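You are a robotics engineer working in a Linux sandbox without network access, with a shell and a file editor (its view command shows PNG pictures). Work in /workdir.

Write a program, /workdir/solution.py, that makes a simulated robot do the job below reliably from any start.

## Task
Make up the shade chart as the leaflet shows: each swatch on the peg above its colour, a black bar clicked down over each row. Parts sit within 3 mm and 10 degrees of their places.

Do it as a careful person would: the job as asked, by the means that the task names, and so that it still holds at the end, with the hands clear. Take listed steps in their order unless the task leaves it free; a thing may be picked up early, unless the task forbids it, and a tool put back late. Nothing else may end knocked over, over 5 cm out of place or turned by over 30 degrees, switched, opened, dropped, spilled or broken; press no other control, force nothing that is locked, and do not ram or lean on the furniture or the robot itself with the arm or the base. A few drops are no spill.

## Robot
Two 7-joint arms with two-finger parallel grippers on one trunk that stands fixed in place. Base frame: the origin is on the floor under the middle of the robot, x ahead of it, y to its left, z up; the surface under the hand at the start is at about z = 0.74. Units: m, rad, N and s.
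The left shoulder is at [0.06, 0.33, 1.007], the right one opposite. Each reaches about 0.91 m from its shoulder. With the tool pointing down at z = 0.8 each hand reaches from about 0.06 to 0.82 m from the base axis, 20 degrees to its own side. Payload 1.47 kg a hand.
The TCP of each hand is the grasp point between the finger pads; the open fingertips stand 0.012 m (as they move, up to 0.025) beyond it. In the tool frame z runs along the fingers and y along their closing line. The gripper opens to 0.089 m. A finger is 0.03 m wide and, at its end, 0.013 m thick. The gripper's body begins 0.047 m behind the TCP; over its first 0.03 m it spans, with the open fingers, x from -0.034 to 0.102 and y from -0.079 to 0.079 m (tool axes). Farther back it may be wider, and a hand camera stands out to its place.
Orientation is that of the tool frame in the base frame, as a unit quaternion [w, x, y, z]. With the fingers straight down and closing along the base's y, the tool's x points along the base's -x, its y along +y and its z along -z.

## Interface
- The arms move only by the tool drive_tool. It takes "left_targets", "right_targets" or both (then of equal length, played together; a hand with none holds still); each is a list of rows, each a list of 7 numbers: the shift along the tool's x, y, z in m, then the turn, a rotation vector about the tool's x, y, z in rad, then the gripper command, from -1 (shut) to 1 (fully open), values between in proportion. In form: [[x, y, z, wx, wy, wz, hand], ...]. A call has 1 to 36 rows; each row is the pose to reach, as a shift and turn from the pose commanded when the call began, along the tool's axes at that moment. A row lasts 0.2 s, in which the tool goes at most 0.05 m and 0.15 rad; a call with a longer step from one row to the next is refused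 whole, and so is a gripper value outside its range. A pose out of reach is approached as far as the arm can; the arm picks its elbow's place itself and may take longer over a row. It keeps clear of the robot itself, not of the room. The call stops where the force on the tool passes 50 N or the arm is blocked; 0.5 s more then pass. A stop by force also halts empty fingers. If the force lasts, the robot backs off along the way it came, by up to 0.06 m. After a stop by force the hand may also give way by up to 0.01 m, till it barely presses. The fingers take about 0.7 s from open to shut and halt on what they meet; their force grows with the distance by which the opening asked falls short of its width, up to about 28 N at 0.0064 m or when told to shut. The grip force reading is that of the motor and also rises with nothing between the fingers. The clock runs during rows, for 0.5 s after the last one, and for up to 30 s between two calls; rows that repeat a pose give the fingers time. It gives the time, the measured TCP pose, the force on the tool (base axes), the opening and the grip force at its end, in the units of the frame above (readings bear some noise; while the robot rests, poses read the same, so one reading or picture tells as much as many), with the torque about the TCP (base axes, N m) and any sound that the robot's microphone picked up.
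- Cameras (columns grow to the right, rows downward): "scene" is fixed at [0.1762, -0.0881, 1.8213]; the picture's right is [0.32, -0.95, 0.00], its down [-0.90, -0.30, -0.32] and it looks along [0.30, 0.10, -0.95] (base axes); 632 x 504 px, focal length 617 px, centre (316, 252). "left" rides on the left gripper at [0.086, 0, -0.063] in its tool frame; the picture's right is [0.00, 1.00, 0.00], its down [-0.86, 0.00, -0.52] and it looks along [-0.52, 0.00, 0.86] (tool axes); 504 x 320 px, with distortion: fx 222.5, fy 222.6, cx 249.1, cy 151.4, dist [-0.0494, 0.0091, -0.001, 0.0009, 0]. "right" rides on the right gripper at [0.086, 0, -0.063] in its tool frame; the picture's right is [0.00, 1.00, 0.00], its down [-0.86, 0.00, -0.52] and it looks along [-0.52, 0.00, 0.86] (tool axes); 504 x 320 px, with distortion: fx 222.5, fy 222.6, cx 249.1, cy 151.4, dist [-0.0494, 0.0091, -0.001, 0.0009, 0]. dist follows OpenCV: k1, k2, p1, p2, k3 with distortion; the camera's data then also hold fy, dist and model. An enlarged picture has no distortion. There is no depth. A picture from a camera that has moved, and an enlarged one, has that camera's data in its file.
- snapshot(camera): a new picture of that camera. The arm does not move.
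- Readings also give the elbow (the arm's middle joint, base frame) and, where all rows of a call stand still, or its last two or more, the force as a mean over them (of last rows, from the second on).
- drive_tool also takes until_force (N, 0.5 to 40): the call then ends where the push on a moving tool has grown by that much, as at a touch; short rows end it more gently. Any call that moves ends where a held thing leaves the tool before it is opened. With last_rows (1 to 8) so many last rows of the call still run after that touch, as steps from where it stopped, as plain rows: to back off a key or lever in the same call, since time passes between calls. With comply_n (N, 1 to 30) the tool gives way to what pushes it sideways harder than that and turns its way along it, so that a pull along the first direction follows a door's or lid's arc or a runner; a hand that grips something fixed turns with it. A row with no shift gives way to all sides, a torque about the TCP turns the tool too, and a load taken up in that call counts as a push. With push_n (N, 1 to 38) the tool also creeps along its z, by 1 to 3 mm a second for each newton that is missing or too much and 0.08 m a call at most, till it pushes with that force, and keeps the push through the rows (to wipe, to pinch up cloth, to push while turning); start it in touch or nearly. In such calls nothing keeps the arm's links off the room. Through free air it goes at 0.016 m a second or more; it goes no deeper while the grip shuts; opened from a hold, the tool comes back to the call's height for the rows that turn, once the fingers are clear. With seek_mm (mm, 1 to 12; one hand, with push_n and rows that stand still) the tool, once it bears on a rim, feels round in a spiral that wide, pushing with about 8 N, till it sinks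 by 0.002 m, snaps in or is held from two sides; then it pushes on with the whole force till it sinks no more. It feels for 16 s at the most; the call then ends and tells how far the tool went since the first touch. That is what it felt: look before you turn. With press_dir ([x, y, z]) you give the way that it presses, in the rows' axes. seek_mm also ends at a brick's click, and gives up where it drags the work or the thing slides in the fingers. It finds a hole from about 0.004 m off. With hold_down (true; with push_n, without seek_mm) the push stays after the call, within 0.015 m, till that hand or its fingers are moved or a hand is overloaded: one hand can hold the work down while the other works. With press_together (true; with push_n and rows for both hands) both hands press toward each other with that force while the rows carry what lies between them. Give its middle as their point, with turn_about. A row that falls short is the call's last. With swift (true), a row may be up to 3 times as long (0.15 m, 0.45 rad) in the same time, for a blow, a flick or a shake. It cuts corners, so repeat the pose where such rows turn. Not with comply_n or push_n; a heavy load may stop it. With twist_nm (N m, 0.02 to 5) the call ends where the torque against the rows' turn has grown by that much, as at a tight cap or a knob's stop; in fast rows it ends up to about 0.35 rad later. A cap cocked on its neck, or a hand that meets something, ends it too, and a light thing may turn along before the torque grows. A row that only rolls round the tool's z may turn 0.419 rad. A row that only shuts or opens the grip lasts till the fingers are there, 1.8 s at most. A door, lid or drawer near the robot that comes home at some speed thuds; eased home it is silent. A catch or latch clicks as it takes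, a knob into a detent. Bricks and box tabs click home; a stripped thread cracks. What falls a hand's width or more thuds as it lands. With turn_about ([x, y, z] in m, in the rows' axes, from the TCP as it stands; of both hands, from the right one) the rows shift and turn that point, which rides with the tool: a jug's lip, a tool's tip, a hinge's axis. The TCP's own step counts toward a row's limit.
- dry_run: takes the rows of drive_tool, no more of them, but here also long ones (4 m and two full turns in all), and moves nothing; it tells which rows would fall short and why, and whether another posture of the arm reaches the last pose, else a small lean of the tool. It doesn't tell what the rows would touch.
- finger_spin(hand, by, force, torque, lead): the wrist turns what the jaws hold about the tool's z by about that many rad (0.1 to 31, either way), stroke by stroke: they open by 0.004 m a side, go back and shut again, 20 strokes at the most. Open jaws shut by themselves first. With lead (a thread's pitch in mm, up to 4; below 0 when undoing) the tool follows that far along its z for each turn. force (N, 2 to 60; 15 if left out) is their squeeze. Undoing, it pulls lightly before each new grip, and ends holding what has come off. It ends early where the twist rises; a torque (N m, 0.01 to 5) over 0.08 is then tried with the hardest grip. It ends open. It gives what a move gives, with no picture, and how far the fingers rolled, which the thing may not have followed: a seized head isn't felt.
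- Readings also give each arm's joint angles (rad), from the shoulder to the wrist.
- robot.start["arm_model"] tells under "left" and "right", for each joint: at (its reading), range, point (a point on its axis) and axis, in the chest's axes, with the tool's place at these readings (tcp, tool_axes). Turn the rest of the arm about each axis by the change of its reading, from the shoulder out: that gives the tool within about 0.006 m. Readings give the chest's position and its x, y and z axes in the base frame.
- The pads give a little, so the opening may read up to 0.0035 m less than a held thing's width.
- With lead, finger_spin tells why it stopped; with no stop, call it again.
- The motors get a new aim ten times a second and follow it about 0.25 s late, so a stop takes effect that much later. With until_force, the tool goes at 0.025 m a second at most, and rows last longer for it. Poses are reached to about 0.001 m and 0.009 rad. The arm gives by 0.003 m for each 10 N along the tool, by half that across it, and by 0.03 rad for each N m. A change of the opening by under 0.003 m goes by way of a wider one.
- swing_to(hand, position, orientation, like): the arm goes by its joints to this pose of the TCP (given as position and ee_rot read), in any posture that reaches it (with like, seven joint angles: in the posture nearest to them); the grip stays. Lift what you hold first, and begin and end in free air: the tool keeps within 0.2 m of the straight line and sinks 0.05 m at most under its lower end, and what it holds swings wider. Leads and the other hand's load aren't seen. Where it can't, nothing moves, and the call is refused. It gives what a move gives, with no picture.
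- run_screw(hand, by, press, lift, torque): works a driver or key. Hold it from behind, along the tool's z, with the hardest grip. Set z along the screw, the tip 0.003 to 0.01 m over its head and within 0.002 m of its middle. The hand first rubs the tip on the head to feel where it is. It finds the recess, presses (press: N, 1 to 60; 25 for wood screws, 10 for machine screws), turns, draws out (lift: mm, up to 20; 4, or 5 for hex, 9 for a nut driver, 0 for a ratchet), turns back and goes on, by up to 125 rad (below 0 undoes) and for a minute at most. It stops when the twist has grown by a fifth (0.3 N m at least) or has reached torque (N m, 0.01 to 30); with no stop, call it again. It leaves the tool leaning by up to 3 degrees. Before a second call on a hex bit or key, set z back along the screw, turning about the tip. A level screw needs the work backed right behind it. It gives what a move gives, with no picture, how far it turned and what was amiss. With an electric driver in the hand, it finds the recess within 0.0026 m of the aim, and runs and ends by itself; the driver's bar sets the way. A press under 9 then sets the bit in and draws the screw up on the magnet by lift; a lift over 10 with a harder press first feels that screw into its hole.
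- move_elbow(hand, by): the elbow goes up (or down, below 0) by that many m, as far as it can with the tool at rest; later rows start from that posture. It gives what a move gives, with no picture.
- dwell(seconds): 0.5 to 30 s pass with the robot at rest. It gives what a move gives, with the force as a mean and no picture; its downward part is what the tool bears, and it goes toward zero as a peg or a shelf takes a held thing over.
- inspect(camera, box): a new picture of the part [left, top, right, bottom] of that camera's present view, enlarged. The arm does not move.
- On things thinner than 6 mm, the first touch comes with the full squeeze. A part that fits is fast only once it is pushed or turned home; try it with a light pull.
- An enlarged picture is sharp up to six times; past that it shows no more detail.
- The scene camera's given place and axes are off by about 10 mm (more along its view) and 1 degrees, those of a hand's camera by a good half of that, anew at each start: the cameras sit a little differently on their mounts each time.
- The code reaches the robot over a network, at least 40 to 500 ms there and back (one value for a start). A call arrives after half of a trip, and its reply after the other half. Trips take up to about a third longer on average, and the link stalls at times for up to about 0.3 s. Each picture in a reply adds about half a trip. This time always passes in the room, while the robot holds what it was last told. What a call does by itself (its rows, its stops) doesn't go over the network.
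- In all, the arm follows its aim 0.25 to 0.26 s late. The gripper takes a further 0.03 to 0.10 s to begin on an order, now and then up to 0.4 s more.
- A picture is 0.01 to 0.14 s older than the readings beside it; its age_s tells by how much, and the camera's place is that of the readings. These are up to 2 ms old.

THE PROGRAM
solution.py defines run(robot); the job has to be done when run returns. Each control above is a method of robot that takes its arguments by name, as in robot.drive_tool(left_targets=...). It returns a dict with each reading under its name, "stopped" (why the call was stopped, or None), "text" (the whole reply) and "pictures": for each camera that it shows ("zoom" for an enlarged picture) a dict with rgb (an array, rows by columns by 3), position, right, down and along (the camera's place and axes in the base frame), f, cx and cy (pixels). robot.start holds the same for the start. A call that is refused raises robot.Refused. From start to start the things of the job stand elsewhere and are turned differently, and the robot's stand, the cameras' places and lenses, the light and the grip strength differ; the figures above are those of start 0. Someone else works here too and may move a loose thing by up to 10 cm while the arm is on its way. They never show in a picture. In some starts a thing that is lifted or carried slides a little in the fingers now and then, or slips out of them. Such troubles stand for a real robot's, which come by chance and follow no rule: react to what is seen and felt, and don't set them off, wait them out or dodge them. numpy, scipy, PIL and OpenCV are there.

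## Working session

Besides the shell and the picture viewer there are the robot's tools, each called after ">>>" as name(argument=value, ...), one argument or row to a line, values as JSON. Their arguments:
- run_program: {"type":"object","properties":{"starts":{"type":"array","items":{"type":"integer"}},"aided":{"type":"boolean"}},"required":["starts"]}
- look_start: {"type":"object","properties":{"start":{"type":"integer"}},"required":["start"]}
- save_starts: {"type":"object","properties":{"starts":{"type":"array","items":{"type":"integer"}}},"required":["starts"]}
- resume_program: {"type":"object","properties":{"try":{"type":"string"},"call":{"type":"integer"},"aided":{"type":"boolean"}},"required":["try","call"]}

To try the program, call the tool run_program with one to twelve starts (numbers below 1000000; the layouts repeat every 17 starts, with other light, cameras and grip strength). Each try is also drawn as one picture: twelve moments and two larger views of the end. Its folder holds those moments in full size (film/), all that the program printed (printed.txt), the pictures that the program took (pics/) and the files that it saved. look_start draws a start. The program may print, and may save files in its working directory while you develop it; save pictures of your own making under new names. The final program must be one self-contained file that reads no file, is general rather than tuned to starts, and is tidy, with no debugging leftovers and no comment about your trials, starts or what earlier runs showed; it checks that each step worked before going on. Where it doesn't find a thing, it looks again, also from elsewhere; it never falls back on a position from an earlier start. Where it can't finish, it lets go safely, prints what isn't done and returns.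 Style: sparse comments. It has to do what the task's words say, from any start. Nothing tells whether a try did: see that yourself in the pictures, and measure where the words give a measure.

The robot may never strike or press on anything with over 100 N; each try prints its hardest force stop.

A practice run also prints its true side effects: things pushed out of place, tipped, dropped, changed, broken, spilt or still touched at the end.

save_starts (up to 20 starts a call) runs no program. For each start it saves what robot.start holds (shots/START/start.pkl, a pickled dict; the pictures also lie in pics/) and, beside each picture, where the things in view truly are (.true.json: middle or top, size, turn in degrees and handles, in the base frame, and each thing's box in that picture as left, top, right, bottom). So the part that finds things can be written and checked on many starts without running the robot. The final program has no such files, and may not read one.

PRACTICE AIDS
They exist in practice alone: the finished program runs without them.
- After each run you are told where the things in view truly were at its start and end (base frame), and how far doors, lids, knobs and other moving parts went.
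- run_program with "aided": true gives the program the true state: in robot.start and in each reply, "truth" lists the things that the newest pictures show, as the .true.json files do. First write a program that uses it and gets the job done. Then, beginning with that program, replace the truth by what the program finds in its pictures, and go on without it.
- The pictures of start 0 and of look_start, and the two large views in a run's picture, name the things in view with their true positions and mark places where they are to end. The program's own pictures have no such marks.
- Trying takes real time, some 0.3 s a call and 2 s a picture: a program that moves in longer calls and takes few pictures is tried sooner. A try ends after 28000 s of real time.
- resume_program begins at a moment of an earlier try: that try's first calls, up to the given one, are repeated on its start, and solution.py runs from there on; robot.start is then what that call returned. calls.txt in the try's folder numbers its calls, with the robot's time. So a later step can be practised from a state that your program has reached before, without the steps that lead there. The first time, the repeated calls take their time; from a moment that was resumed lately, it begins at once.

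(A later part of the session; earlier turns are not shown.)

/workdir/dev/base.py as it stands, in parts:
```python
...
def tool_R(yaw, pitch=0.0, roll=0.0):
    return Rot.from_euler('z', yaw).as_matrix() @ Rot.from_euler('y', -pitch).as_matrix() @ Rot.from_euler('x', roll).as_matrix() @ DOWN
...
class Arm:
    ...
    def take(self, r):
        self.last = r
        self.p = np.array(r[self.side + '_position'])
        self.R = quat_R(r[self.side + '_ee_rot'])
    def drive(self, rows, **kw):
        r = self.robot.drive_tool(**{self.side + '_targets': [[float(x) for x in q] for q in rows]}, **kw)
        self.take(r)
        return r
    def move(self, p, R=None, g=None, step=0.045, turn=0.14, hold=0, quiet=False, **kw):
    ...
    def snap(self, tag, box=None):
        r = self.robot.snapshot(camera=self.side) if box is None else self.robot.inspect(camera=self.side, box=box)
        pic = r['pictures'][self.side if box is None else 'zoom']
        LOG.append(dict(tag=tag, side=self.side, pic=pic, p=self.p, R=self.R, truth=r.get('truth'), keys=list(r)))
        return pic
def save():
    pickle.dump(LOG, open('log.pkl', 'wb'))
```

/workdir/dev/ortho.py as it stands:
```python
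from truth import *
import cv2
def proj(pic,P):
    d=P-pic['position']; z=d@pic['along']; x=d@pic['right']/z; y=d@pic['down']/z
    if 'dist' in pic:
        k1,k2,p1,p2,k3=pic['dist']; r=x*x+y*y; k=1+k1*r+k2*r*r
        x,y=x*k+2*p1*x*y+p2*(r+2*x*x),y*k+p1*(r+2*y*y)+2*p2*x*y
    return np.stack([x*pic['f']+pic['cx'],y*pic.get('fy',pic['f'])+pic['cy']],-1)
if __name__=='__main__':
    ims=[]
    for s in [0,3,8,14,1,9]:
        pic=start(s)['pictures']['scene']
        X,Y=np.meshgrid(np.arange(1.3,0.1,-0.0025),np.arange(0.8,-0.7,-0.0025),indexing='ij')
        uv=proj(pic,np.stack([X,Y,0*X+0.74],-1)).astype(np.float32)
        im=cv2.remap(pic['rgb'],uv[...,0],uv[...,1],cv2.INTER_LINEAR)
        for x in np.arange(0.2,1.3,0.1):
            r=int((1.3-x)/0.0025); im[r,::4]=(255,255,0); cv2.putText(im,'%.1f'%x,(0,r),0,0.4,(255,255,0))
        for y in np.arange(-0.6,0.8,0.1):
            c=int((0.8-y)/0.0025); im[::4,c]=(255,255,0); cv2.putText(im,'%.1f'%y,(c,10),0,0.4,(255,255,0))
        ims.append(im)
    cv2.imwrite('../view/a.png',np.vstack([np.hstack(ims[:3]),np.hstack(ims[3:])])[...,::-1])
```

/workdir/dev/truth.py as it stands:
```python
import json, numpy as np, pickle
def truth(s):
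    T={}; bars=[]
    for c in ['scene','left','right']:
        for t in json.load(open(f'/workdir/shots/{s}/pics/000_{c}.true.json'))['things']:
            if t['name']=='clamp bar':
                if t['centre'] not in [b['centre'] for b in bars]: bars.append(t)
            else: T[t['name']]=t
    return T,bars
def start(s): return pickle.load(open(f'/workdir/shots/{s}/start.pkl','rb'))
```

View /workdir/view/a.png

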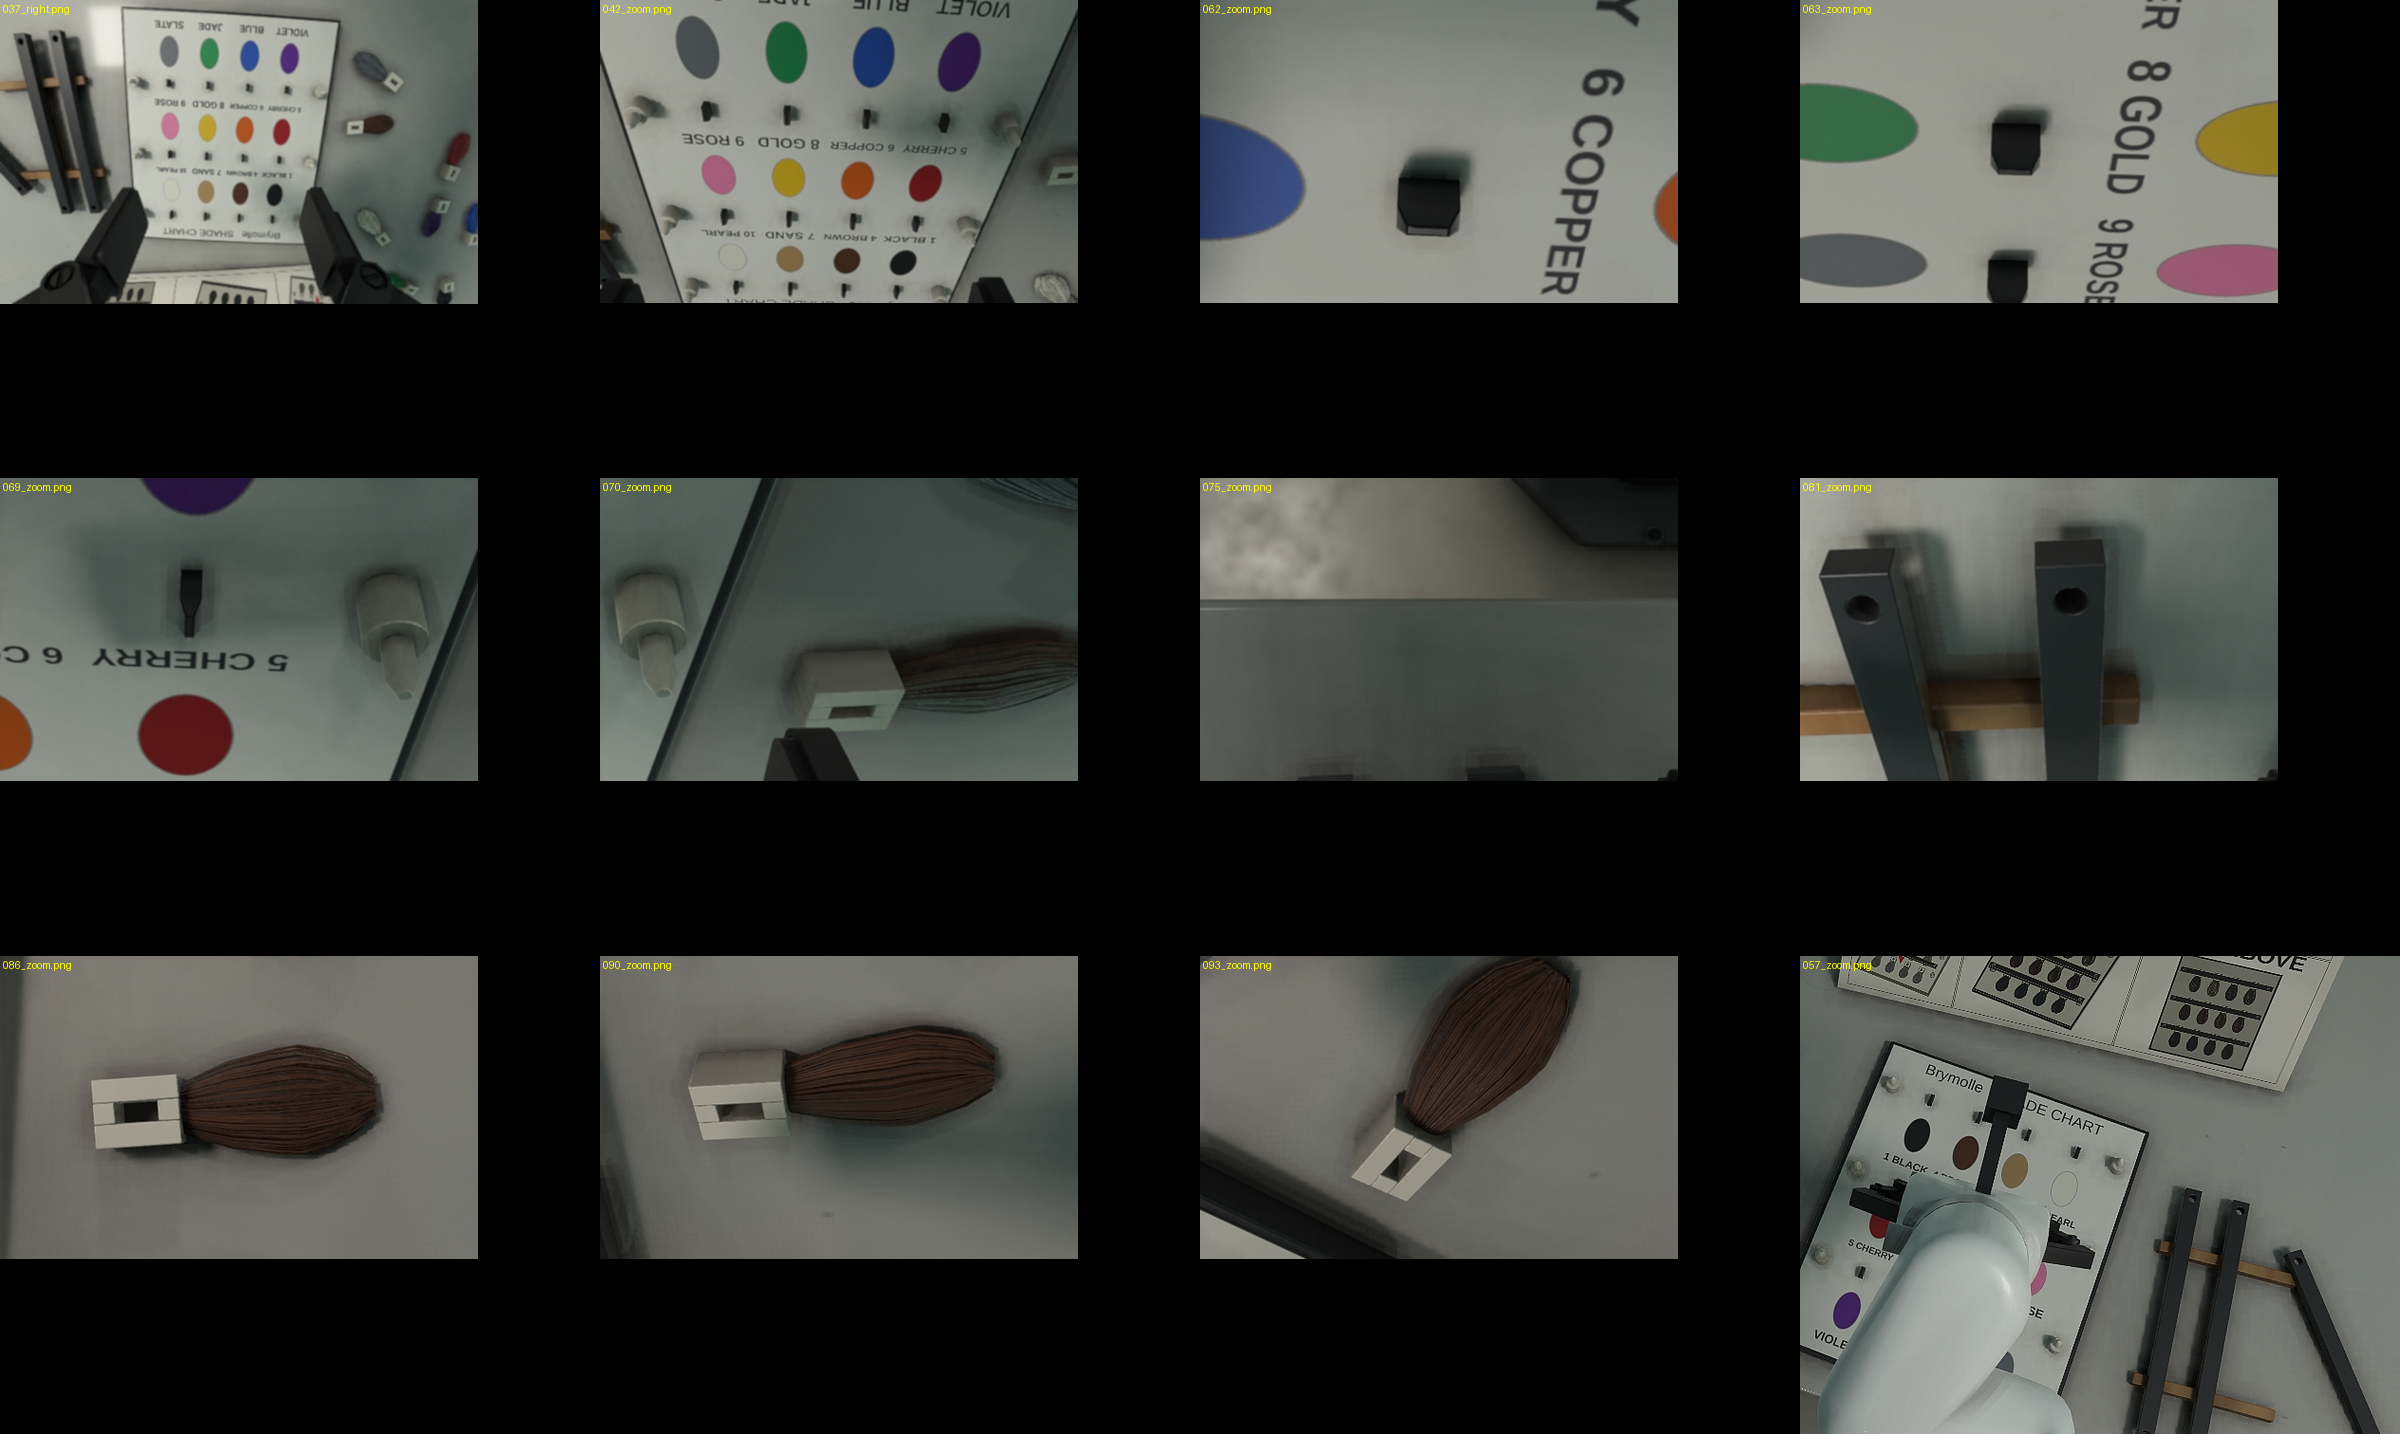

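```bash
cd /workdir/dev; cat > m1.py <<'EOF'
import pickle, numpy as np, cv2
from ortho import proj
from scipy.optimize import least_squares
from scipy.ndimage import map_coordinates, gaussian_filter
from scipy.spatial.transform import Rotation as Rot
np.set_printoptions(precision=4, suppress=True, linewidth=200)
LOG=pickle.load(open('../runs/004_start0/log.pkl','rb'))
print(LOG[0]['keys'])
for l in LOG:
    pic=l['pic']; A=np.array([pic['right'],pic['down'],pic['along']]).T
    if l['tag'] in('board','sw'): print(l['tag'],l['R'].T@(pic['position']-l['p']),(l['R'].T@A).T.ravel())
def Rz(a): return Rot.from_euler('z',a).as_matrix()
l=LOG[0]
U,V=np.meshgrid(np.arange(-.14,.14,.0005),np.arange(.17,-.17,-.0005))
ims=[]
for l in (LOG[0],LOG[6]):
    P=np.stack([U,V,0*U],-1)@Rz(np.radians(-93)).T+[.504,-.091,.75]
    uv=proj(l['pic'],P).astype(np.float32)
    im=cv2.remap(l['pic']['rgb'],uv[...,0],uv[...,1],cv2.INTER_CUBIC); im[::40,::4]=(255,0,0); im[::4,::40]=(255,0,0); ims.append(im)
cv2.imwrite('../view/a.png',np.hstack(ims)[...,::-1])
EOF
python3 m1.py
```

```text
['stopped', 'text', 'taken', 'truth', 'pictures']
board [ 0.087   0.0009 -0.0626] [-0.0004  1.     -0.0004 -0.855  -0.0005 -0.5188 -0.5188  0.0001  0.855 ]
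board [ 0.0869  0.0001 -0.0629] [-0.      1.     -0.0008 -0.8552 -0.0004 -0.5184 -0.5184  0.0006  0.8552]
board [ 0.0873 -0.0002 -0.063 ] [ 0.0019  1.      0.0003 -0.8565  0.0018 -0.5161 -0.5161  0.0006  0.8566]
board [ 0.0863 -0.0012 -0.0623] [ 0.0011  1.     -0.0009 -0.8564  0.0005 -0.5164 -0.5163  0.0013  0.8564]
board [ 0.086  -0.0009 -0.0628] [ 0.001   1.      0.0009 -0.8572  0.0012 -0.5151 -0.515  -0.0003  0.8571]
board [ 0.0852 -0.0006 -0.0634] [ 0.      1.     -0.0005 -0.8568 -0.0001 -0.5155 -0.5156  0.0004  0.8568]
sw [ 0.0863 -0.0003 -0.0631] [ 0.0009  1.      0.0013 -0.8556  0.0014 -0.5176 -0.5176 -0.0006  0.8556]
sw [ 0.0867 -0.0007 -0.0629] [ 0.0007  1.     -0.0007 -0.8548  0.0002 -0.5189 -0.5189  0.001   0.8548]
sw [ 0.0857 -0.0007 -0.0631] [-0.0002  1.     -0.001  -0.8556 -0.0008 -0.5177 -0.5177  0.0008  0.8556]
sw [ 0.0861 -0.0006 -0.0629] [ 0.0007  1.     -0.0005 -0.856   0.0003 -0.5169 -0.5169  0.0009  0.8561]
```

View /workdir/view/a.png

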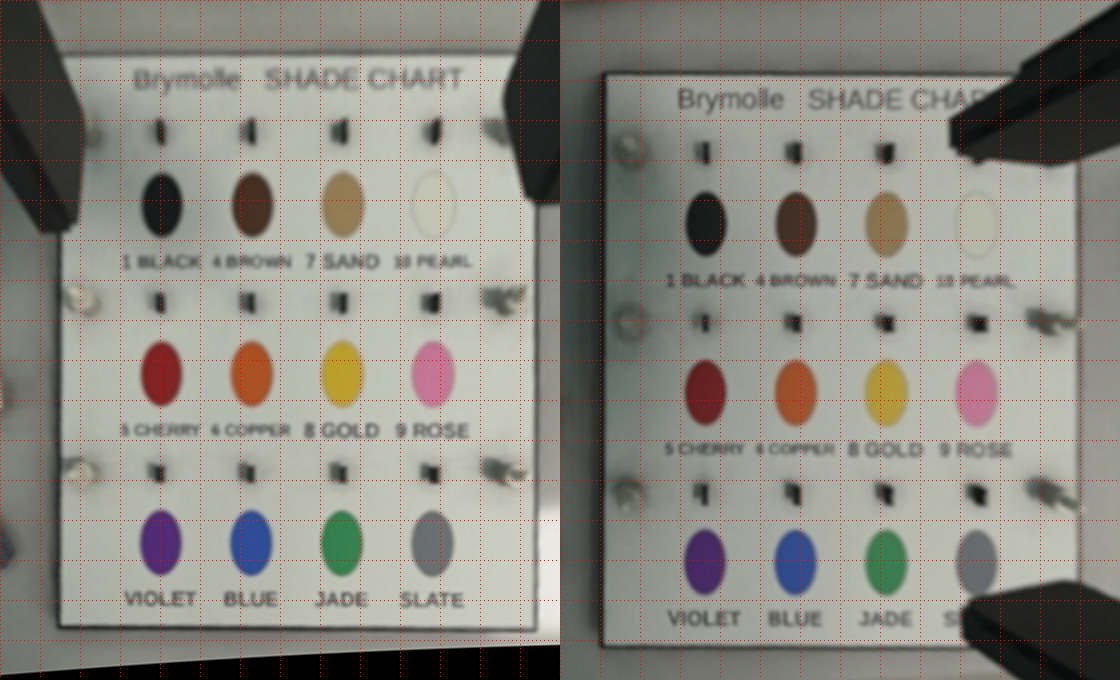

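```bash
cd /workdir/dev; cat > m2.py <<'EOF'
import pickle, numpy as np, cv2
from ortho import proj
from scipy.optimize import least_squares
from scipy.ndimage import map_coordinates, gaussian_filter
from scipy.spatial.transform import Rotation as Rot
np.set_printoptions(precision=4, suppress=True, linewidth=200)
LOG=pickle.load(open('../runs/004_start0/log.pkl','rb'))
def Rz(a): return Rot.from_euler('z',a).as_matrix()
DOTS=np.array([[u,v,0] for v in (.063,-.022,-.107) for u in (-.0675,-.0225,.0225,.0675)])
def corrected(l,x,usetool=False):
    pic=dict(l['pic']); A=np.array([pic['right'],pic['down'],pic['along']]).T; pos=pic['position']
    if usetool:
        A=l['R']@np.array([[0,1,0],[-.8556,0,-.5176],[-.5176,0,.8556]]).T; pos=l['p']+l['R']@[.0863,0,-.063]
    pic['position']=pos+A@x[:3]; A=A@Rot.from_rotvec(x[3:6]).as_matrix()
    pic['right'],pic['down'],pic['along']=A.T
    return pic
def samp(img,uv):
    return np.stack([map_coordinates(img[...,c].astype(float),[uv[...,1],uv[...,0]],order=1,mode='nearest') for c in range(3)],-1)
def measure(pic,c,R):
    W=DOTS@R.T+c; out={}
    th=np.linspace(0,2*np.pi,48,endpoint=False)
    for i,w in enumerate(W):
        if i==3: continue
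        uv=proj(pic,w)
        if not(15<uv[0]<489 and 15<uv[1]<305): continue
        U,V=np.meshgrid(np.arange(-.022,.022,.0004),np.arange(-.028,.028,.0004))
        im=samp(pic['rgb'],proj(pic,np.stack([U,V,0*U],-1)@R.T+w))
        best=None
        col=np.median(im[55:85,45:65].reshape(-1,3),0); bg=np.percentile(im.reshape(-1,3),75,axis=0)
        t=(im-bg)@(col-bg)/((col-bg)@(col-bg))
        n,lab,st,ce=cv2.connectedComponentsWithStats((t>0.5).astype(np.uint8))
        k=lab[70,55]
        if k==0 or not 2900<st[k,4]<3900: continue
        m=cv2.dilate((lab==k).astype(np.uint8),np.ones((5,5)))*np.clip((t-.25)*2,0,1)
        p=np.array([(m*U).sum(),(m*V).sum(),0])/m.sum()
        q=proj(pic,R@p+w)
        if 12<q[0]<492 and 20<q[1]<300: out[i]=q; areas.append(st[k,2:4])
    return out
areas=[]
views=[l for l in LOG if l['tag'] in ('board','boardz')]
x=np.r_[np.zeros(6),.504,-.091,.75,np.radians(-93),0.045,0.085,0,0]
def dots(x): return np.array([[u*x[10],v*x[11]-.022,0] for v in (1,0,-1) for u in (-1.5,-.5,.5,1.5)])@Rz(x[9]).T+x[6:9]
for it in range(3):
    M=[measure(corrected(l,x),x[6:9],Rz(x[9])) for l in views]
    def res(x,ut=False,flat=True):
        r=[(proj(corrected(l,x,ut),dots(x)[list(m)])+x[12:14]-np.array(list(m.values())))/l['pic']['f']*260 for l,m in zip(views,M) if m]
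        return np.concatenate(r).ravel() if flat else r
    s=least_squares(res,x,loss='soft_l1',f_scale=.3); x=s.x
    print([len(m) for m in M],x,np.degrees(x[9]),np.std(s.fun))
for r in res(x,flat=False): print(r.mean(0),r.std(0))
s=least_squares(res,x,args=(True,),loss='soft_l1',f_scale=.3); print(s.x,np.std(s.fun))
print(np.median(areas,0)*.4)
EOF
python3 m2.py
```

```text
[11, 4, 6, 10, 11, 9, 10, 9, 11, 9, 10, 7] [ 0.0062 -0.     -0.0103  0.0006  0.009  -0.0049  0.508  -0.0911  0.7535 -1.6194  0.0464  0.0867 -0.3278 -0.7529] -92.78538008484374 0.10353453061036931
[11, 4, 11, 11, 11, 9, 10, 9, 11, 9, 11, 7] [ 0.0061  0.0001 -0.0116  0.0011  0.0094 -0.0045  0.508  -0.0911  0.7536 -1.6198  0.0467  0.0871 -0.3609 -0.7489] -92.80836353178488 0.10571648853399011
[11, 4, 11, 11, 11, 9, 10, 9, 11, 9, 11, 7] [ 0.0061  0.0001 -0.0117  0.0011  0.0094 -0.0045  0.508  -0.0911  0.7536 -1.6198  0.0467  0.0871 -0.361  -0.7491] -92.80855119173668 0.10602519030213398
[-0.1238  0.0042] [0.0497 0.0864]
[-0.0965  0.06  ] [0.0452 0.0144]
[ 0.1238 -0.0516] [0.064 0.127]
[ 0.0403 -0.0578] [0.0387 0.0914]
[-0.0318  0.0626] [0.0565 0.0962]
[-0.0515  0.0533] [0.0715 0.0699]
[ 0.0772 -0.1133] [0.0701 0.0439]
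[ 0.1024 -0.117 ] [0.0453 0.0312]
[-0.0121  0.1314] [0.0482 0.0681]
[0.0174 0.0936] [0.0283 0.0471]
[-0.0295 -0.0007] [0.0621 0.1485]
[-0.0737 -0.0026] [0.0333 0.1151]
[ 0.0064  0.     -0.0107  0.0004  0.0069  0.004   0.5085 -0.0919  0.754  -1.6291  0.0465  0.0869 -0.5324 -0.6905] 0.20453399121894408
[21.6 33.6]
```

```bash
cd /workdir/dev; cat > kin.py <<'EOF'
def turn(axis, angle):
    """Rotation matrices about one unit axis for an array of angles."""
    K = np.cross(np.eye(3), axis)
    a = np.asarray(angle)[..., None, None]
    return np.eye(3) + np.sin(a) * K + (1 - np.cos(a)) * (K @ K)

class Kinematics:
    def __init__(self, start, side):
        m = start['arm_model'][side]
        self.at, self.limits = np.array(m['at']), np.array(m['range'])
        self.points = np.array(m['point']) + start['chest position']
        self.axes = np.array(m['axis']) / np.linalg.norm(m['axis'], axis=1)[:, None]
        self.tcp = np.array(m['tcp']) + start['chest position']
        self.tool = Rot.from_matrix(np.array(m['tool_axes']).T).as_matrix()
        self.shoulder = self.points[0]
        self.sign = self.axes[0, 2]

    def forward(self, q):
        R, t = np.tile(np.eye(3), (len(q), 1, 1)), np.zeros((len(q), 3))
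        points, axes = [], []
        for i in range(7):
            points.append(R @ self.points[i] + t)
            axes.append(R @ self.axes[i])
            R = R @ turn(self.axes[i], q[:, i] - self.at[i])
            t = points[-1] - R @ self.points[i]
        return R @ self.tcp + t, R @ self.tool, np.stack(points, 1), np.stack(axes, 1)

    def inverse(self, p, R, twist=0.0):
        p, R = np.reshape(p, (-1, 3)), np.reshape(R, (-1, 3, 3))
        d = p - 0.247 * R[:, :, 2] - self.shoulder
        q = np.tile([0, 0.5, 0, 1.6, 0, 1.2, 0.0], (len(p), 1))
        q[:, 0] = self.sign * np.arctan2(d[:, 1], d[:, 0])
        q[:, 2] = twist
        _, Rq, _, axes = self.forward(q)
        D = np.swapaxes(Rq, 1, 2) @ R
        q[:, 6] = np.arctan2(D[:, 1, 0] - D[:, 0, 1], D[:, 0, 0] + D[:, 1, 1]) * (axes[:, 6] * Rq[:, :, 2]).sum(1)
        free = [0, 1, 3, 4, 5, 6]
        for _ in range(25):
            pq, Rq, points, axes = self.forward(q)
            e = np.c_[p - pq, 0.3 * Rot.from_matrix(R @ np.swapaxes(Rq, 1, 2)).as_rotvec()]
            Jt = np.concatenate([np.cross(axes, pq[:, None] - points), 0.3 * axes], 2)[:, free]
            dq = np.linalg.solve(Jt @ np.swapaxes(Jt, 1, 2) + 1e-4 * np.eye(6), Jt @ e[..., None])[..., 0]
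            q[:, free] += dq / np.maximum(1, np.abs(dq).max(1, keepdims=True) / 0.4)
            q[:, 3] = np.maximum(q[:, 3], 0.55)
        q[:, 6] = (q[:, 6] + np.pi) % (2 * np.pi) - np.pi
        return q, np.linalg.norm(e, axis=1) < 5e-4
EOF
cat > m3.py <<'EOF'
exec(open('base.py').read()); exec(open('kin.py').read())
from truth import *; from ortho import proj
ims=[]
for s,side in [(12,'left'),(11,'left'),(12,'right')]:
    d=start(s); K=Kinematics(d,side); p,R,P,A=K.forward(K.at[None]); pic=d['pictures']['scene']
    k=3; im=cv2.resize(pic['rgb'],None,fx=k,fy=k,interpolation=cv2.INTER_CUBIC)
    def pt(X,c): cv2.circle(im,tuple((proj(pic,X)*k).astype(int)),3,c,-1)
    for i in (3,5):
        for t in np.arange(-.1,.101,.02): pt(P[0,i]+t*A[0,i],(255,0,0) if t>0.001 else (0,0,255) if t<-.001 else (0,0,0))
    for t in np.arange(0,.26,.05): pt(p[0]-t*R[0,:,2],(0,160,0))
    for t in np.arange(0,.36,.05): pt(P[0,5]+t*A[0,4]*(1 if side=='left' else -1),(255,0,255))
    print(side,A[0,5],A[0,3])
    c=(proj(pic,P[0,5])*k).astype(int); im=cv2.copyMakeBorder(im,400,400,400,400,0); ims.append(im[c[1]+400-250:c[1]+400+350,c[0]+400-300:c[0]+400+300])
    import time; t=time.time(); q,ok=K.inverse(np.tile([.6,.1,.77],(100,1)),[tool_R(y,.3) for y in np.linspace(-3,3,100)]); print(time.time()-t,ok.mean(),q[::25])
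cv2.imwrite('../view/a.png',np.hstack(ims)[...,::-1])
EOF
python3 m3.py
```

```text
left [ 0.2014  0.9795 -0.0002] [ 0.172   0.981  -0.0896]
0.0927743911743164 1.0 [[ 0.3502  0.8433  0.      1.3488  0.1491  1.2192  0.4213]
 [ 0.3381  0.5956  0.      1.8572  0.4832  0.6183  1.6082]
 [ 0.4096  0.5423  0.      2.0072 -0.3844  0.3424 -2.355 ]
 [ 0.4919  0.7378  0.      1.5575 -0.3175  1.0078 -0.912 ]]
left [0.4391 0.8984 0.    ] [ 0.4152  0.9068 -0.0726]
0.09128522872924805 1.0 [[ 0.3511  0.8433  0.      1.3493  0.1495  1.2188  0.422 ]
 [ 0.339   0.5957  0.      1.8577  0.4836  0.6176  1.6087]
 [ 0.4105  0.5425  0.      2.0073 -0.3851  0.3424 -2.3534]
 [ 0.4928  0.738   0.      1.5576 -0.3172  1.0079 -0.9113]]
right [-0.6521  0.7581 -0.0001] [-0.5509  0.7571  0.3512]
0.07039260864257812 0.65 [[ 0.6189  1.4881  0.      0.55    0.145   1.9095  0.5078]
 [ 0.7545  1.2882  0.      0.55   -0.2333  1.5315 -0.8699]
 [ 0.7112  0.844   0.      1.4554 -0.3207  0.6309 -2.2208]
 [ 0.617   0.876   0.      1.3808  0.3609  0.7345  1.962 ]]
```

View /workdir/view/a.png

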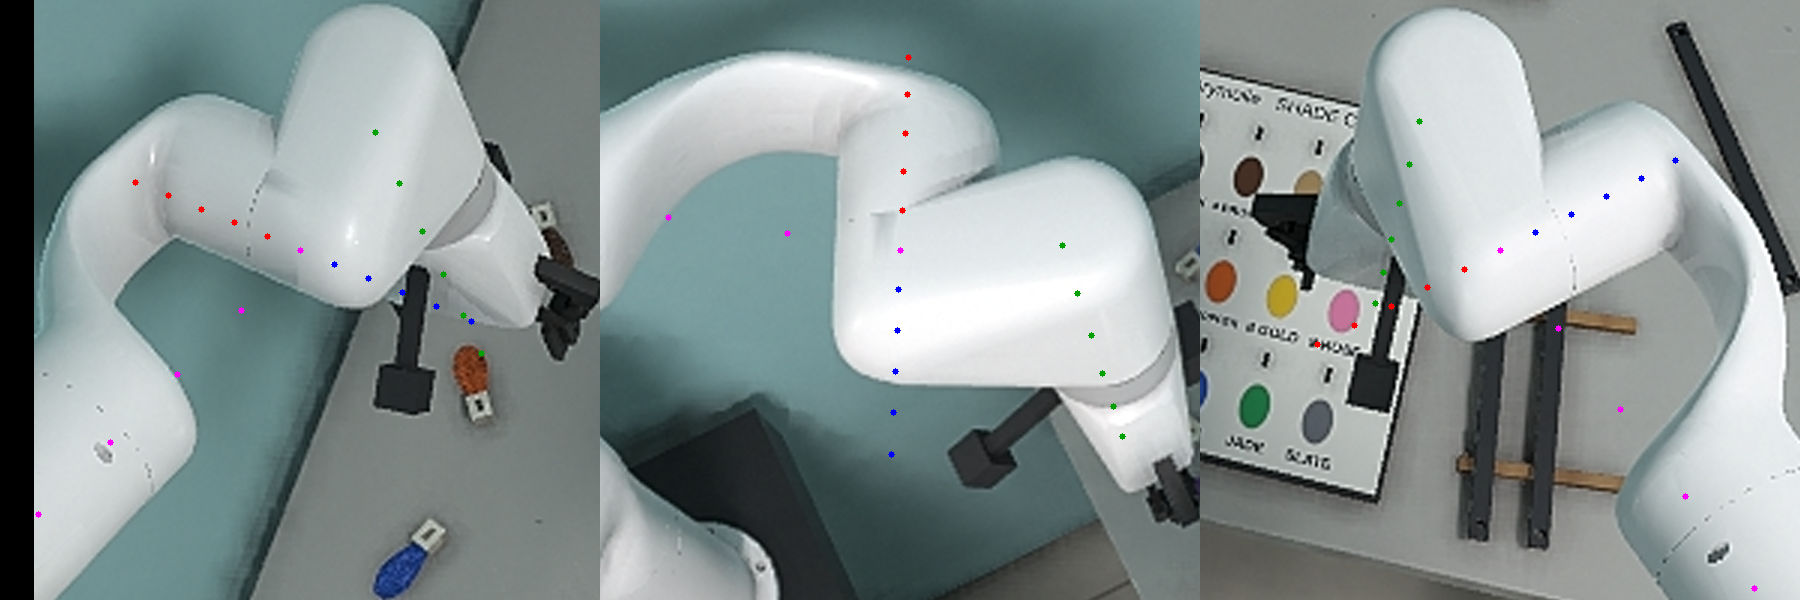

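```bash
cd /workdir; cat >> dev/base.py <<'EOF'
def quat(R):
    x, y, z, w = Rot.from_matrix(R).as_quat()
    return [float(w), float(x), float(y), float(z)]
def swing(A, K, p, R, twist=0.0):
    q, ok = K.inverse(p, R, twist)
    t0 = A.last['time']
    r = A.robot.swing_to(hand=A.side, position=[float(v) for v in p], orientation=quat(R), like=[float(v) for v in q[0]])
    A.take(r)
    print('swing', ok, 'err', ((A.p - p) * 1000).round(1), (Rot.from_matrix(A.R @ R.T).as_rotvec() * 1000).round(0), 'q', q[0].round(2), 'dq', (np.array(r[A.side + '_joint angles']) - q[0]).round(2), 'dt', round(r['time'] - t0, 1), r['stopped'], [l for l in r['text'].split('\n') if not l.startswith(('left', 'right', 'chest', 'time'))])
EOF
cat > dev/e3.py <<'EOF'
def run(robot):
    L, R = Arm(robot, 'left'), Arm(robot, 'right')
    KL, KR = Kinematics(robot.start, 'left'), Kinematics(robot.start, 'right')
    c = np.array([0.504, -0.091, 0.75])
    cam = np.array([0.086, 0, -0.063]); along = np.array([-0.518, 0, 0.855])
    for yaw, pitch, dist, off in [(0, -0.3, 0.36, 0), (0, -0.3, 0.16, -0.06), (0, 0.2, 0.2, 0.0), (-1.5, 0, 0.2, -0.05), (-1.6, -0.4, 0.32, 0), (-3.0, -0.4, 0.18, -0.04), (1.8, -0.4, 0.2, -0.04), (1.8, -0.5, 0.3, 0)]:
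        Rm = tool_R(yaw, pitch)
        p = c + [off, 0, 0] - Rm @ along * dist - Rm @ cam
        swing(R, KR, p, Rm)
        R.snap('board')
        R.take(robot.dwell(seconds=0.5))
        R.snap('boardz', [100, 30, 404, 223])
    for d in [0.0003] * 4:
        R.drive([[d, 0, 0, 0, 0, 0, 1]]); R.snap('boardz', [100, 30, 404, 223])
    swing(R, KR, np.array([0.45, -0.245, 0.86]), tool_R(0))
    R.move([0.41, -0.091, 0.80], tool_R(0), g=-0.9)
    R.move([0.375, -0.091, 0.80], tool_R(0))
    R.move([0.375, -0.091, 0.76], until_force=2, step=0.002); print('board touch', R.p)
    R.move([0.375, -0.091, 0.82])
    R.move([0.58, -0.24, 0.82])
    R.move([0.60, -0.24, 0.78])
    R.move([0.60, -0.24, 0.75], until_force=2, step=0.002); print('table touch', R.p)
    R.move([0.60, -0.24, 0.769])
    R.move([0.60, -0.21, 0.769], until_force=15, step=0.002); print('board push', R.p)
    R.move([0.60, -0.24, 0.769])
    R.move([0.55, -0.3, 0.92])
    R.snap('end')
    print([t for t in LOG[-1]['truth'] if t['name'] == 'shade board'])
    swing(L, KL, np.array([0.55, 0.38, 0.88]), tool_R(np.pi * 1.5, -0.9))
    L.move([0.55, 0.40, 0.88], g=-0.9)
    L.move([0.55, 0.56, 0.88], until_force=3, step=0.005); print('wall', L.p + L.R @ [0, 0, 0.025], L.p + L.R @ [0.015, 0, 0.025])
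    L.move([0.55, 0.36, 0.88])
    save()
EOF
cat dev/base.py dev/kin.py dev/e3.py > solution.py
```

```text
(no output)
```

>>> run_program(
  starts=[0],
  aided=true,
)

```text
start 0: the program ran to its end; ended at 68 s after 57 calls; force stops 0; side effects: none; picture: runs/005_start0/film.png
truly, at the start (base frame, m): shade board middle [0.504, -0.091, 0.759], turned -93.0 degrees; black swatch middle [0.775, 0.28, 0.746], turned 105.0 degrees; brown swatch middle [0.484, 0.096, 0.746], turned -176.0 degrees; beige swatch middle [0.398, 0.277, 0.746], turned -148.0 degrees; white swatch middle [0.636, 0.126, 0.746], turned -50.0 degrees; red swatch middle [0.528, 0.229, 0.746], turned -104.0 degrees; orange swatch middle [0.411, 0.369, 0.746], turned -77.0 degrees; yellow swatch middle [0.522, 0.295, 0.746], turned 91.0 degrees; pink swatch middle [0.618, 0.419, 0.746], turned -61.0 degrees; purple swatch middle [0.624, 0.221, 0.746], turned 88.0 degrees; blue swatch middle [0.637, 0.29, 0.746], turned -88.0 degrees; green swatch middle [0.746, 0.189, 0.746], turned -23.0 degrees; grey swatch middle [0.417, 0.095, 0.746], turned -34.0 degrees; clamp bar middle [0.488, -0.278, 0.754], turned 3.0 degrees; clamp bar middle [0.49, -0.32, 0.754], turned 3.0 degrees; clamp bar middle [0.481, -0.433, 0.75], turned -144.0 degrees
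truly, at the end (base frame, m): shade board middle [0.504, -0.082, 0.759], turned -91.0 degrees; black swatch middle [0.775, 0.28, 0.746], turned 105.0 degrees; brown swatch middle [0.484, 0.096, 0.746], turned -176.0 degrees; beige swatch middle [0.398, 0.277, 0.746], turned -148.0 degrees; white swatch middle [0.636, 0.126, 0.746], turned -50.0 degrees; red swatch middle [0.528, 0.229, 0.746], turned -104.0 degrees; orange swatch middle [0.411, 0.369, 0.746], turned -77.0 degrees; yellow swatch middle [0.522, 0.295, 0.746], turned 91.0 degrees; pink swatch middle [0.618, 0.419, 0.746], turned -61.0 degrees; purple swatch middle [0.624, 0.221, 0.746], turned 88.0 degrees; blue swatch middle [0.637, 0.29, 0.746], turned -88.0 degrees; green swatch middle [0.746, 0.189, 0.746], turned -23.0 degrees; grey swatch middle [0.417, 0.095, 0.746], turned -34.0 degrees; clamp bar middle [0.488, -0.278, 0.754], turned 3.0 degrees; clamp bar middle [0.49, -0.32, 0.754], turned 3.0 degrees; clamp bar middle [0.481, -0.433, 0.75], turned -144.0 degrees
the row's line, as far along as the tool got t 48.2 q [ 0.13  0.55  0.04  1.91 -0.03  0.68 -2.96] ["stopped in row 11 (right hand): the force on the tool changed by as much as was asked; the commanded pose now lies on the row's line, as far along as the tool got"]
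table touch [ 0.6023 -0.2408  0.7652]
right to [ 0.6   -0.24   0.769] err mm [-1.7  0.4  0. ] mrad [0. 0. 0.] F [-0.1, -0.4, 0.2] op 0.0045 0.0 None t 49.0 q [ 0.13  0.53  0.04  1.93 -0.03  0.68 -2.96] []
right to [ 0.6   -0.21   0.769] err mm [  2.3 -10.4   2.8] mrad [-10.  -6. -14.] F [0.5, -2.9, 0.9] op 0.004 0.1 stopped in row 15 (right hand): the force on the tool changed by as much as was asked; the commanded pose now lies on the row's line, as far along as the tool got t 52.8 q [ 0.16  0.55  0.04  1.9  -0.04  0.7  -2.9 ] ["stopped in row 15 (right hand): the force on the tool changed by as much as was asked; the commanded pose now lies on the row's line, as far along as the tool got"]
board push [ 0.6023 -0.2204  0.7718]
right to [ 0.6   -0.24   0.769] err mm [-0.8  1.6  0.5] mrad [2. 2. 2.] F [0.0, -0.1, -0.5] op 0.0045 0.0 None t 53.7 q [ 0.13  0.53  0.04  1.93 -0.04  0.68 -2.93] []
right to [ 0.55 -0.3   0.92] err mm [ 0.8 -3.9  1.4] mrad [-0. -2.  0.] F [0.5, -0.3, -1.1] op 0.0045 0.1 None t 55.1 q [ 0.01  0.12  0.04  2.04 -0.01  0.98 -3.07] []
[{'name': 'shade board', 'centre': [0.504, -0.082, 0.759], 'size': [0.248, 0.298, 0.038], 'yaw': -91.0, 'tilt': 0, 'foot_top_z': [0.74, 0.777]}]
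swing [ True] err [ 0.2 -0.4  0. ] [ 1.  1. -1.] q [ 0.25  0.36  0.    2.   -0.92  1.26  2.34] dq [ 0.01  0.   -0.01  0.    0.   -0.   -0.  ] dt 61.8 None []
left to [0.55 0.4  0.88] err mm [ 0.7  2.2 -0.3] mrad [-3.  1. -1.] F [0.7, 1.3, -0.2] op 0.0036 0.0 None t 62.7 q [ 0.23  0.35 -0.04  2.02 -0.94  1.22  2.32] []
left to [0.55 0.56 0.88] err mm [ -0.4 -88.9   0.1] mrad [-2. -2.  1.] F [-0.2, -1.6, 0.0] op 0.0032 0.1 stopped in row 17 (left hand): the force on the tool changed by as much as was asked; the commanded pose now lies on the row's line, as far along as the tool got t 66.7 q [ 0.14  0.32 -0.11  2.07 -1.02  1.1   2.27] ["stopped in row 17 (left hand): the force on the tool changed by as much as was asked; the commanded pose now lies on the row's line, as far along as the tool got"]
wall [0.5496 0.4906 0.8645] [0.5497 0.5    0.8762]
left to [0.55 0.36 0.88] err mm [-2.3  4.1 -2.2] mrad [ 1.  1. -1.] F [0.4, 0.2, 0.7] op 0.0037 0.1 None t 67.8 q [ 0.29  0.37 -0.01  1.99 -0.9   1.27  2.35] []
```

```bash
cd /workdir; head -19 runs/005_start0/printed.txt | cut -c1-200; cd dev; sed -i 's#runs/004_start0/log.pkl.,.rb.))#runs/005_start0/log.pkl'"'"','"'"'rb'"'"'))#' m2.py; sed -i 's/+x\[12:14\]-/+(x[12:14] if l["tag"]=="board" else x[14:16])-/; s/0.045,0.085,0,0\]/0.045,0.085,0,0,0,0]/' m2.py; cat >> m2.py <<'EOF'
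for l in views:
    pic=l['pic']; print(l['tag'],l['R'].T@(pic['position']-l['p']),pic['position'])
EOF
python3 m2.py
```

```text
swing [ True] err [ 0.2  0.5 -0.4] [-2. -5. -2.] q [ 0.45  0.25  0.    1.56  0.13  1.6  -2.7 ] dq [-0.03 -0.    0.03  0.   -0.01 -0.01  0.01] dt 2.0 None []
swing [ True] err [-0.2  0.1  0.1] [2. 3. 2.] q [ 0.47  0.4   0.    1.93  0.15  1.09 -2.76] dq [-0.06  0.    0.06 -0.   -0.02 -0.    0.02] dt 1.5 None []
swing [ True] err [ 0.4  0.2 -0.3] [ 2. -2.  0.] q [ 0.56  0.08  0.    2.36 -0.21  0.54 -2.41] dq [-0.02  0.    0.02  0.   -0.   -0.    0.  ] dt 1.5 None []
swing [ True] err [-0.4  0.  -0.5] [-3. -0. -4.] q [ 0.58  0.14  0.    2.2   0.    0.8  -1.06] dq [ 0.01  0.   -0.01 -0.   -0.    0.    0.  ] dt 2.5 None []
swing [ True] err [ 0.1  0.1 -0. ] [ 2. -1.  5.] q [ 0.34 -0.01  0.    2.09  0.46  0.96 -1.45] dq [ 0.08  0.   -0.08 -0.    0.   -0.   -0.  ] dt 1.5 None []
swing [ True] err [ 0.  -0.2 -0.4] [ 0. -2. -1.] q [ 0.53 -0.    0.    2.59 -0.7   0.23  1.05] dq [-0.05  0.    0.05  0.   -0.01 -0.    0.  ] dt 3.7 None []
swing [ True] err [0.4 0.5 0.1] [-1. -3.  1.] q [ 0.73  0.31  0.    1.98 -0.39  1.09  2.3 ] dq [ 0. -0. -0.  0. -0. -0.  0.] dt 2.3 None []
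swing [ True] err [-0.3 -0.3 -0.3] [ 7.  2. -3.] q [ 0.75  0.34  0.    1.67 -0.44  1.41  2.22] dq [ 0.01 -0.   -0.01  0.    0.01 -0.01 -0.  ] dt 1.3 None []
swing [ True] err [ 0.1 -0.1 -0.2] [-6.  2. -4.] q [ 0.21 -0.07  0.    2.46  0.    0.76 -2.93] dq [ 0.01  0.   -0.01 -0.   -0.01  0.    0.01] dt 6.7 None []
right to [ 0.41  -0.091  0.8  ] err mm [0.2 3.9 1.2] mrad [ 2. -4.  2.] F [0.2, 0.0, 0.3] op 0.0054 0.0 None t 37.6 q [ 0.43  0.15  0.18  2.4  -0.05  0.59 -2.5 ] []
right to [ 0.375 -0.091  0.8  ] err mm [-0.8 -0.3 -0.6] mrad [ 4. -4.  2.] F [0.4, -1.0, 0.7] op 0.0054 0.2 None t 38.4 q [ 0.44  0.06  0.21  2.52 -0.03  0.55 -2.48] []
right to [ 0.375 -0.091  0.76 ] err mm [-1.  -2.9 19. ] mrad [-4.  6.  2.] F [0.3, 0.8, -1.0] op 0.0045 0.0 stopped in row 12 (right hand): the force on the tool changed by as much as was asked; the c
board touch [ 0.374  -0.0939  0.779 ]
right to [ 0.375 -0.091  0.82 ] err mm [-1.5 -1.3  0. ] mrad [ 8.  4. -0.] F [0.1, 0.3, -0.5] op 0.0045 0.1 None t 42.6 q [ 0.43  0.01  0.22  2.51  0.01  0.62 -2.51] []
right to [ 0.58 -0.24  0.82] err mm [-0.6  1.2 -0.3] mrad [-4. -4. -2.] F [0.6, 0.0, 0.6] op 0.0045 0.0 None t 44.7 q [ 0.14  0.38  0.04  1.99 -0.01  0.77 -2.96] []
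right to [ 0.6  -0.24  0.78] err mm [1.  0.1 0.7] mrad [ 0. -4. -0.] F [-0.2, 0.4, 0.3] op 0.0045 0.1 None t 45.5 q [ 0.13  0.52  0.04  1.92 -0.02  0.71 -2.96] []
right to [ 0.6  -0.24  0.75] err mm [ 2.3 -0.8 15.2] mrad [-0.  2.  0.] F [-0.7, 0.0, 0.1] op 0.0045 0.2 stopped in row 11 (right hand): the force on the tool changed by as much as was asked; the comm
table touch [ 0.6023 -0.2408  0.7652]
right to [ 0.6   -0.24   0.769] err mm [-1.7  0.4  0. ] mrad [0. 0. 0.] F [-0.1, -0.4, 0.2] op 0.0045 0.0 None t 49.0 q [ 0.13  0.53  0.04  1.93 -0.03  0.68 -2.96] []
[6, 10, 8, 5, 9, 7, 11, 10, 11, 11, 7, 4, 10, 9, 11, 10, 10, 10, 10, 10] [ 0.0069  0.     -0.008  -0.0021  0.0056  0.0043  0.508  -0.0912  0.7539 -1.6292  0.046   0.0859 -0.5147 -0.0573 -0.5312  0.3379] -93.3483651877507 0.2662352002135157
[11, 11, 8, 4, 9, 7, 11, 10, 11, 11, 7, 4, 10, 8, 11, 10, 10, 10, 10, 10] [ 0.0066 -0.0001 -0.0085 -0.0032  0.0057  0.0032  0.5081 -0.0912  0.7536 -1.6281  0.0461  0.0861 -0.8273  0.0948 -1.0147  0.5308] -93.28202530510782 0.18662501080087388
[11, 11, 8, 4, 9, 7, 11, 10, 11, 11, 7, 4, 10, 8, 11, 10, 10, 10, 10, 10] [ 0.0066 -0.0001 -0.0085 -0.0032  0.0057  0.0032  0.5081 -0.0912  0.7536 -1.6281  0.0461  0.0861 -0.8267  0.0949 -1.0138  0.5306] -93.28189573509574 0.18630016967508514
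[-0.0876 -0.0295] [0.0639 0.0441]
[-0.2091  0.0329] [0.0475 0.0407]
[-0.0086  0.4551] [0.213  0.2565]
[-0.1385  0.1788] [0.0294 0.0376]
[-0.1401  0.1068] [0.0944 0.2351]
[0.0245 0.0454] [0.1021 0.156 ]
[-0.2034 -0.0774] [0.1492 0.0754]
[-0.1132 -0.1584] [0.1096 0.0594]
[ 0.0258 -0.1178] [0.0968 0.0331]
[ 0.0413 -0.1306] [0.0609 0.0125]
[ 0.1766 -0.4363] [0.1488 0.3694]
[ 0.1151 -0.4478] [0.0616 0.2684]
[ 0.1084 -0.0285] [0.076  0.0647]
[ 0.1507 -0.0492] [0.0609 0.0525]
[0.1544 0.1414] [0.0747 0.0775]
[-0.0104  0.2154] [0.0683 0.0357]
[-0.0317  0.2232] [0.0576 0.0358]
[ 0.0377 -0.0249] [0.0425 0.0362]
[ 0.0669 -0.0338] [0.0533 0.0346]
[ 0.0767 -0.0343] [0.0474 0.0364]
[ 0.0069  0.0001 -0.008   0.0006  0.0064  0.0019  0.5087 -0.0916  0.7543 -1.6271  0.0459  0.0858 -0.3867 -0.5993 -0.1994 -0.8506] 0.19628403591512936
[21.2 33.2]
board [ 0.0868  0.0001 -0.0623] [ 0.4157 -0.0901  1.098 ]
boardz [ 0.0868  0.0003 -0.0621] [ 0.4154 -0.0902  1.0982]
board [ 0.0871  0.0005 -0.062 ] [ 0.404  -0.0907  0.9049]
boardz [ 0.0869  0.0009 -0.0626] [ 0.4042 -0.0905  0.9052]
board [ 0.0871  0.0008 -0.0629] [ 0.3677 -0.0901  0.8962]
boardz [ 0.087   0.0005 -0.0626] [ 0.3671 -0.0904  0.8964]
board [ 0.0867 -0.0006 -0.0628] [0.446  0.0132 0.9201]
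boardz [ 0.0866 -0.0007 -0.0628] [0.4459 0.0131 0.9202]
board [ 0.086  -0.0007 -0.0626] [ 0.5045 -0.0447  1.0663]
boardz [ 0.0863 -0.0009 -0.0626] [ 0.5042 -0.0448  1.0662]
board [ 0.0853 -0.0007 -0.0631] [ 0.4888 -0.087   0.9275]
boardz [ 0.0852 -0.0006 -0.063 ] [ 0.489  -0.0867  0.928 ]
board [ 0.0853  0.0009 -0.063 ] [ 0.4697 -0.118   0.9477]
boardz [ 0.0852  0.0006 -0.0632] [ 0.4698 -0.1181  0.9479]
board [ 0.0853  0.0006 -0.0643] [ 0.506  -0.104   1.0498]
boardz [ 0.0855  0.0007 -0.0629] [ 0.5058 -0.1038  1.0489]
boardz [ 0.0855  0.0006 -0.063 ] [ 0.5058 -0.1038  1.049 ]
boardz [ 0.0853  0.0006 -0.0632] [ 0.5062 -0.1047  1.0502]
boardz [ 0.0853  0.0006 -0.0631] [ 0.5062 -0.1045  1.05  ]
boardz [ 0.0854  0.0006 -0.0632] [ 0.5062 -0.1045  1.0501]
```

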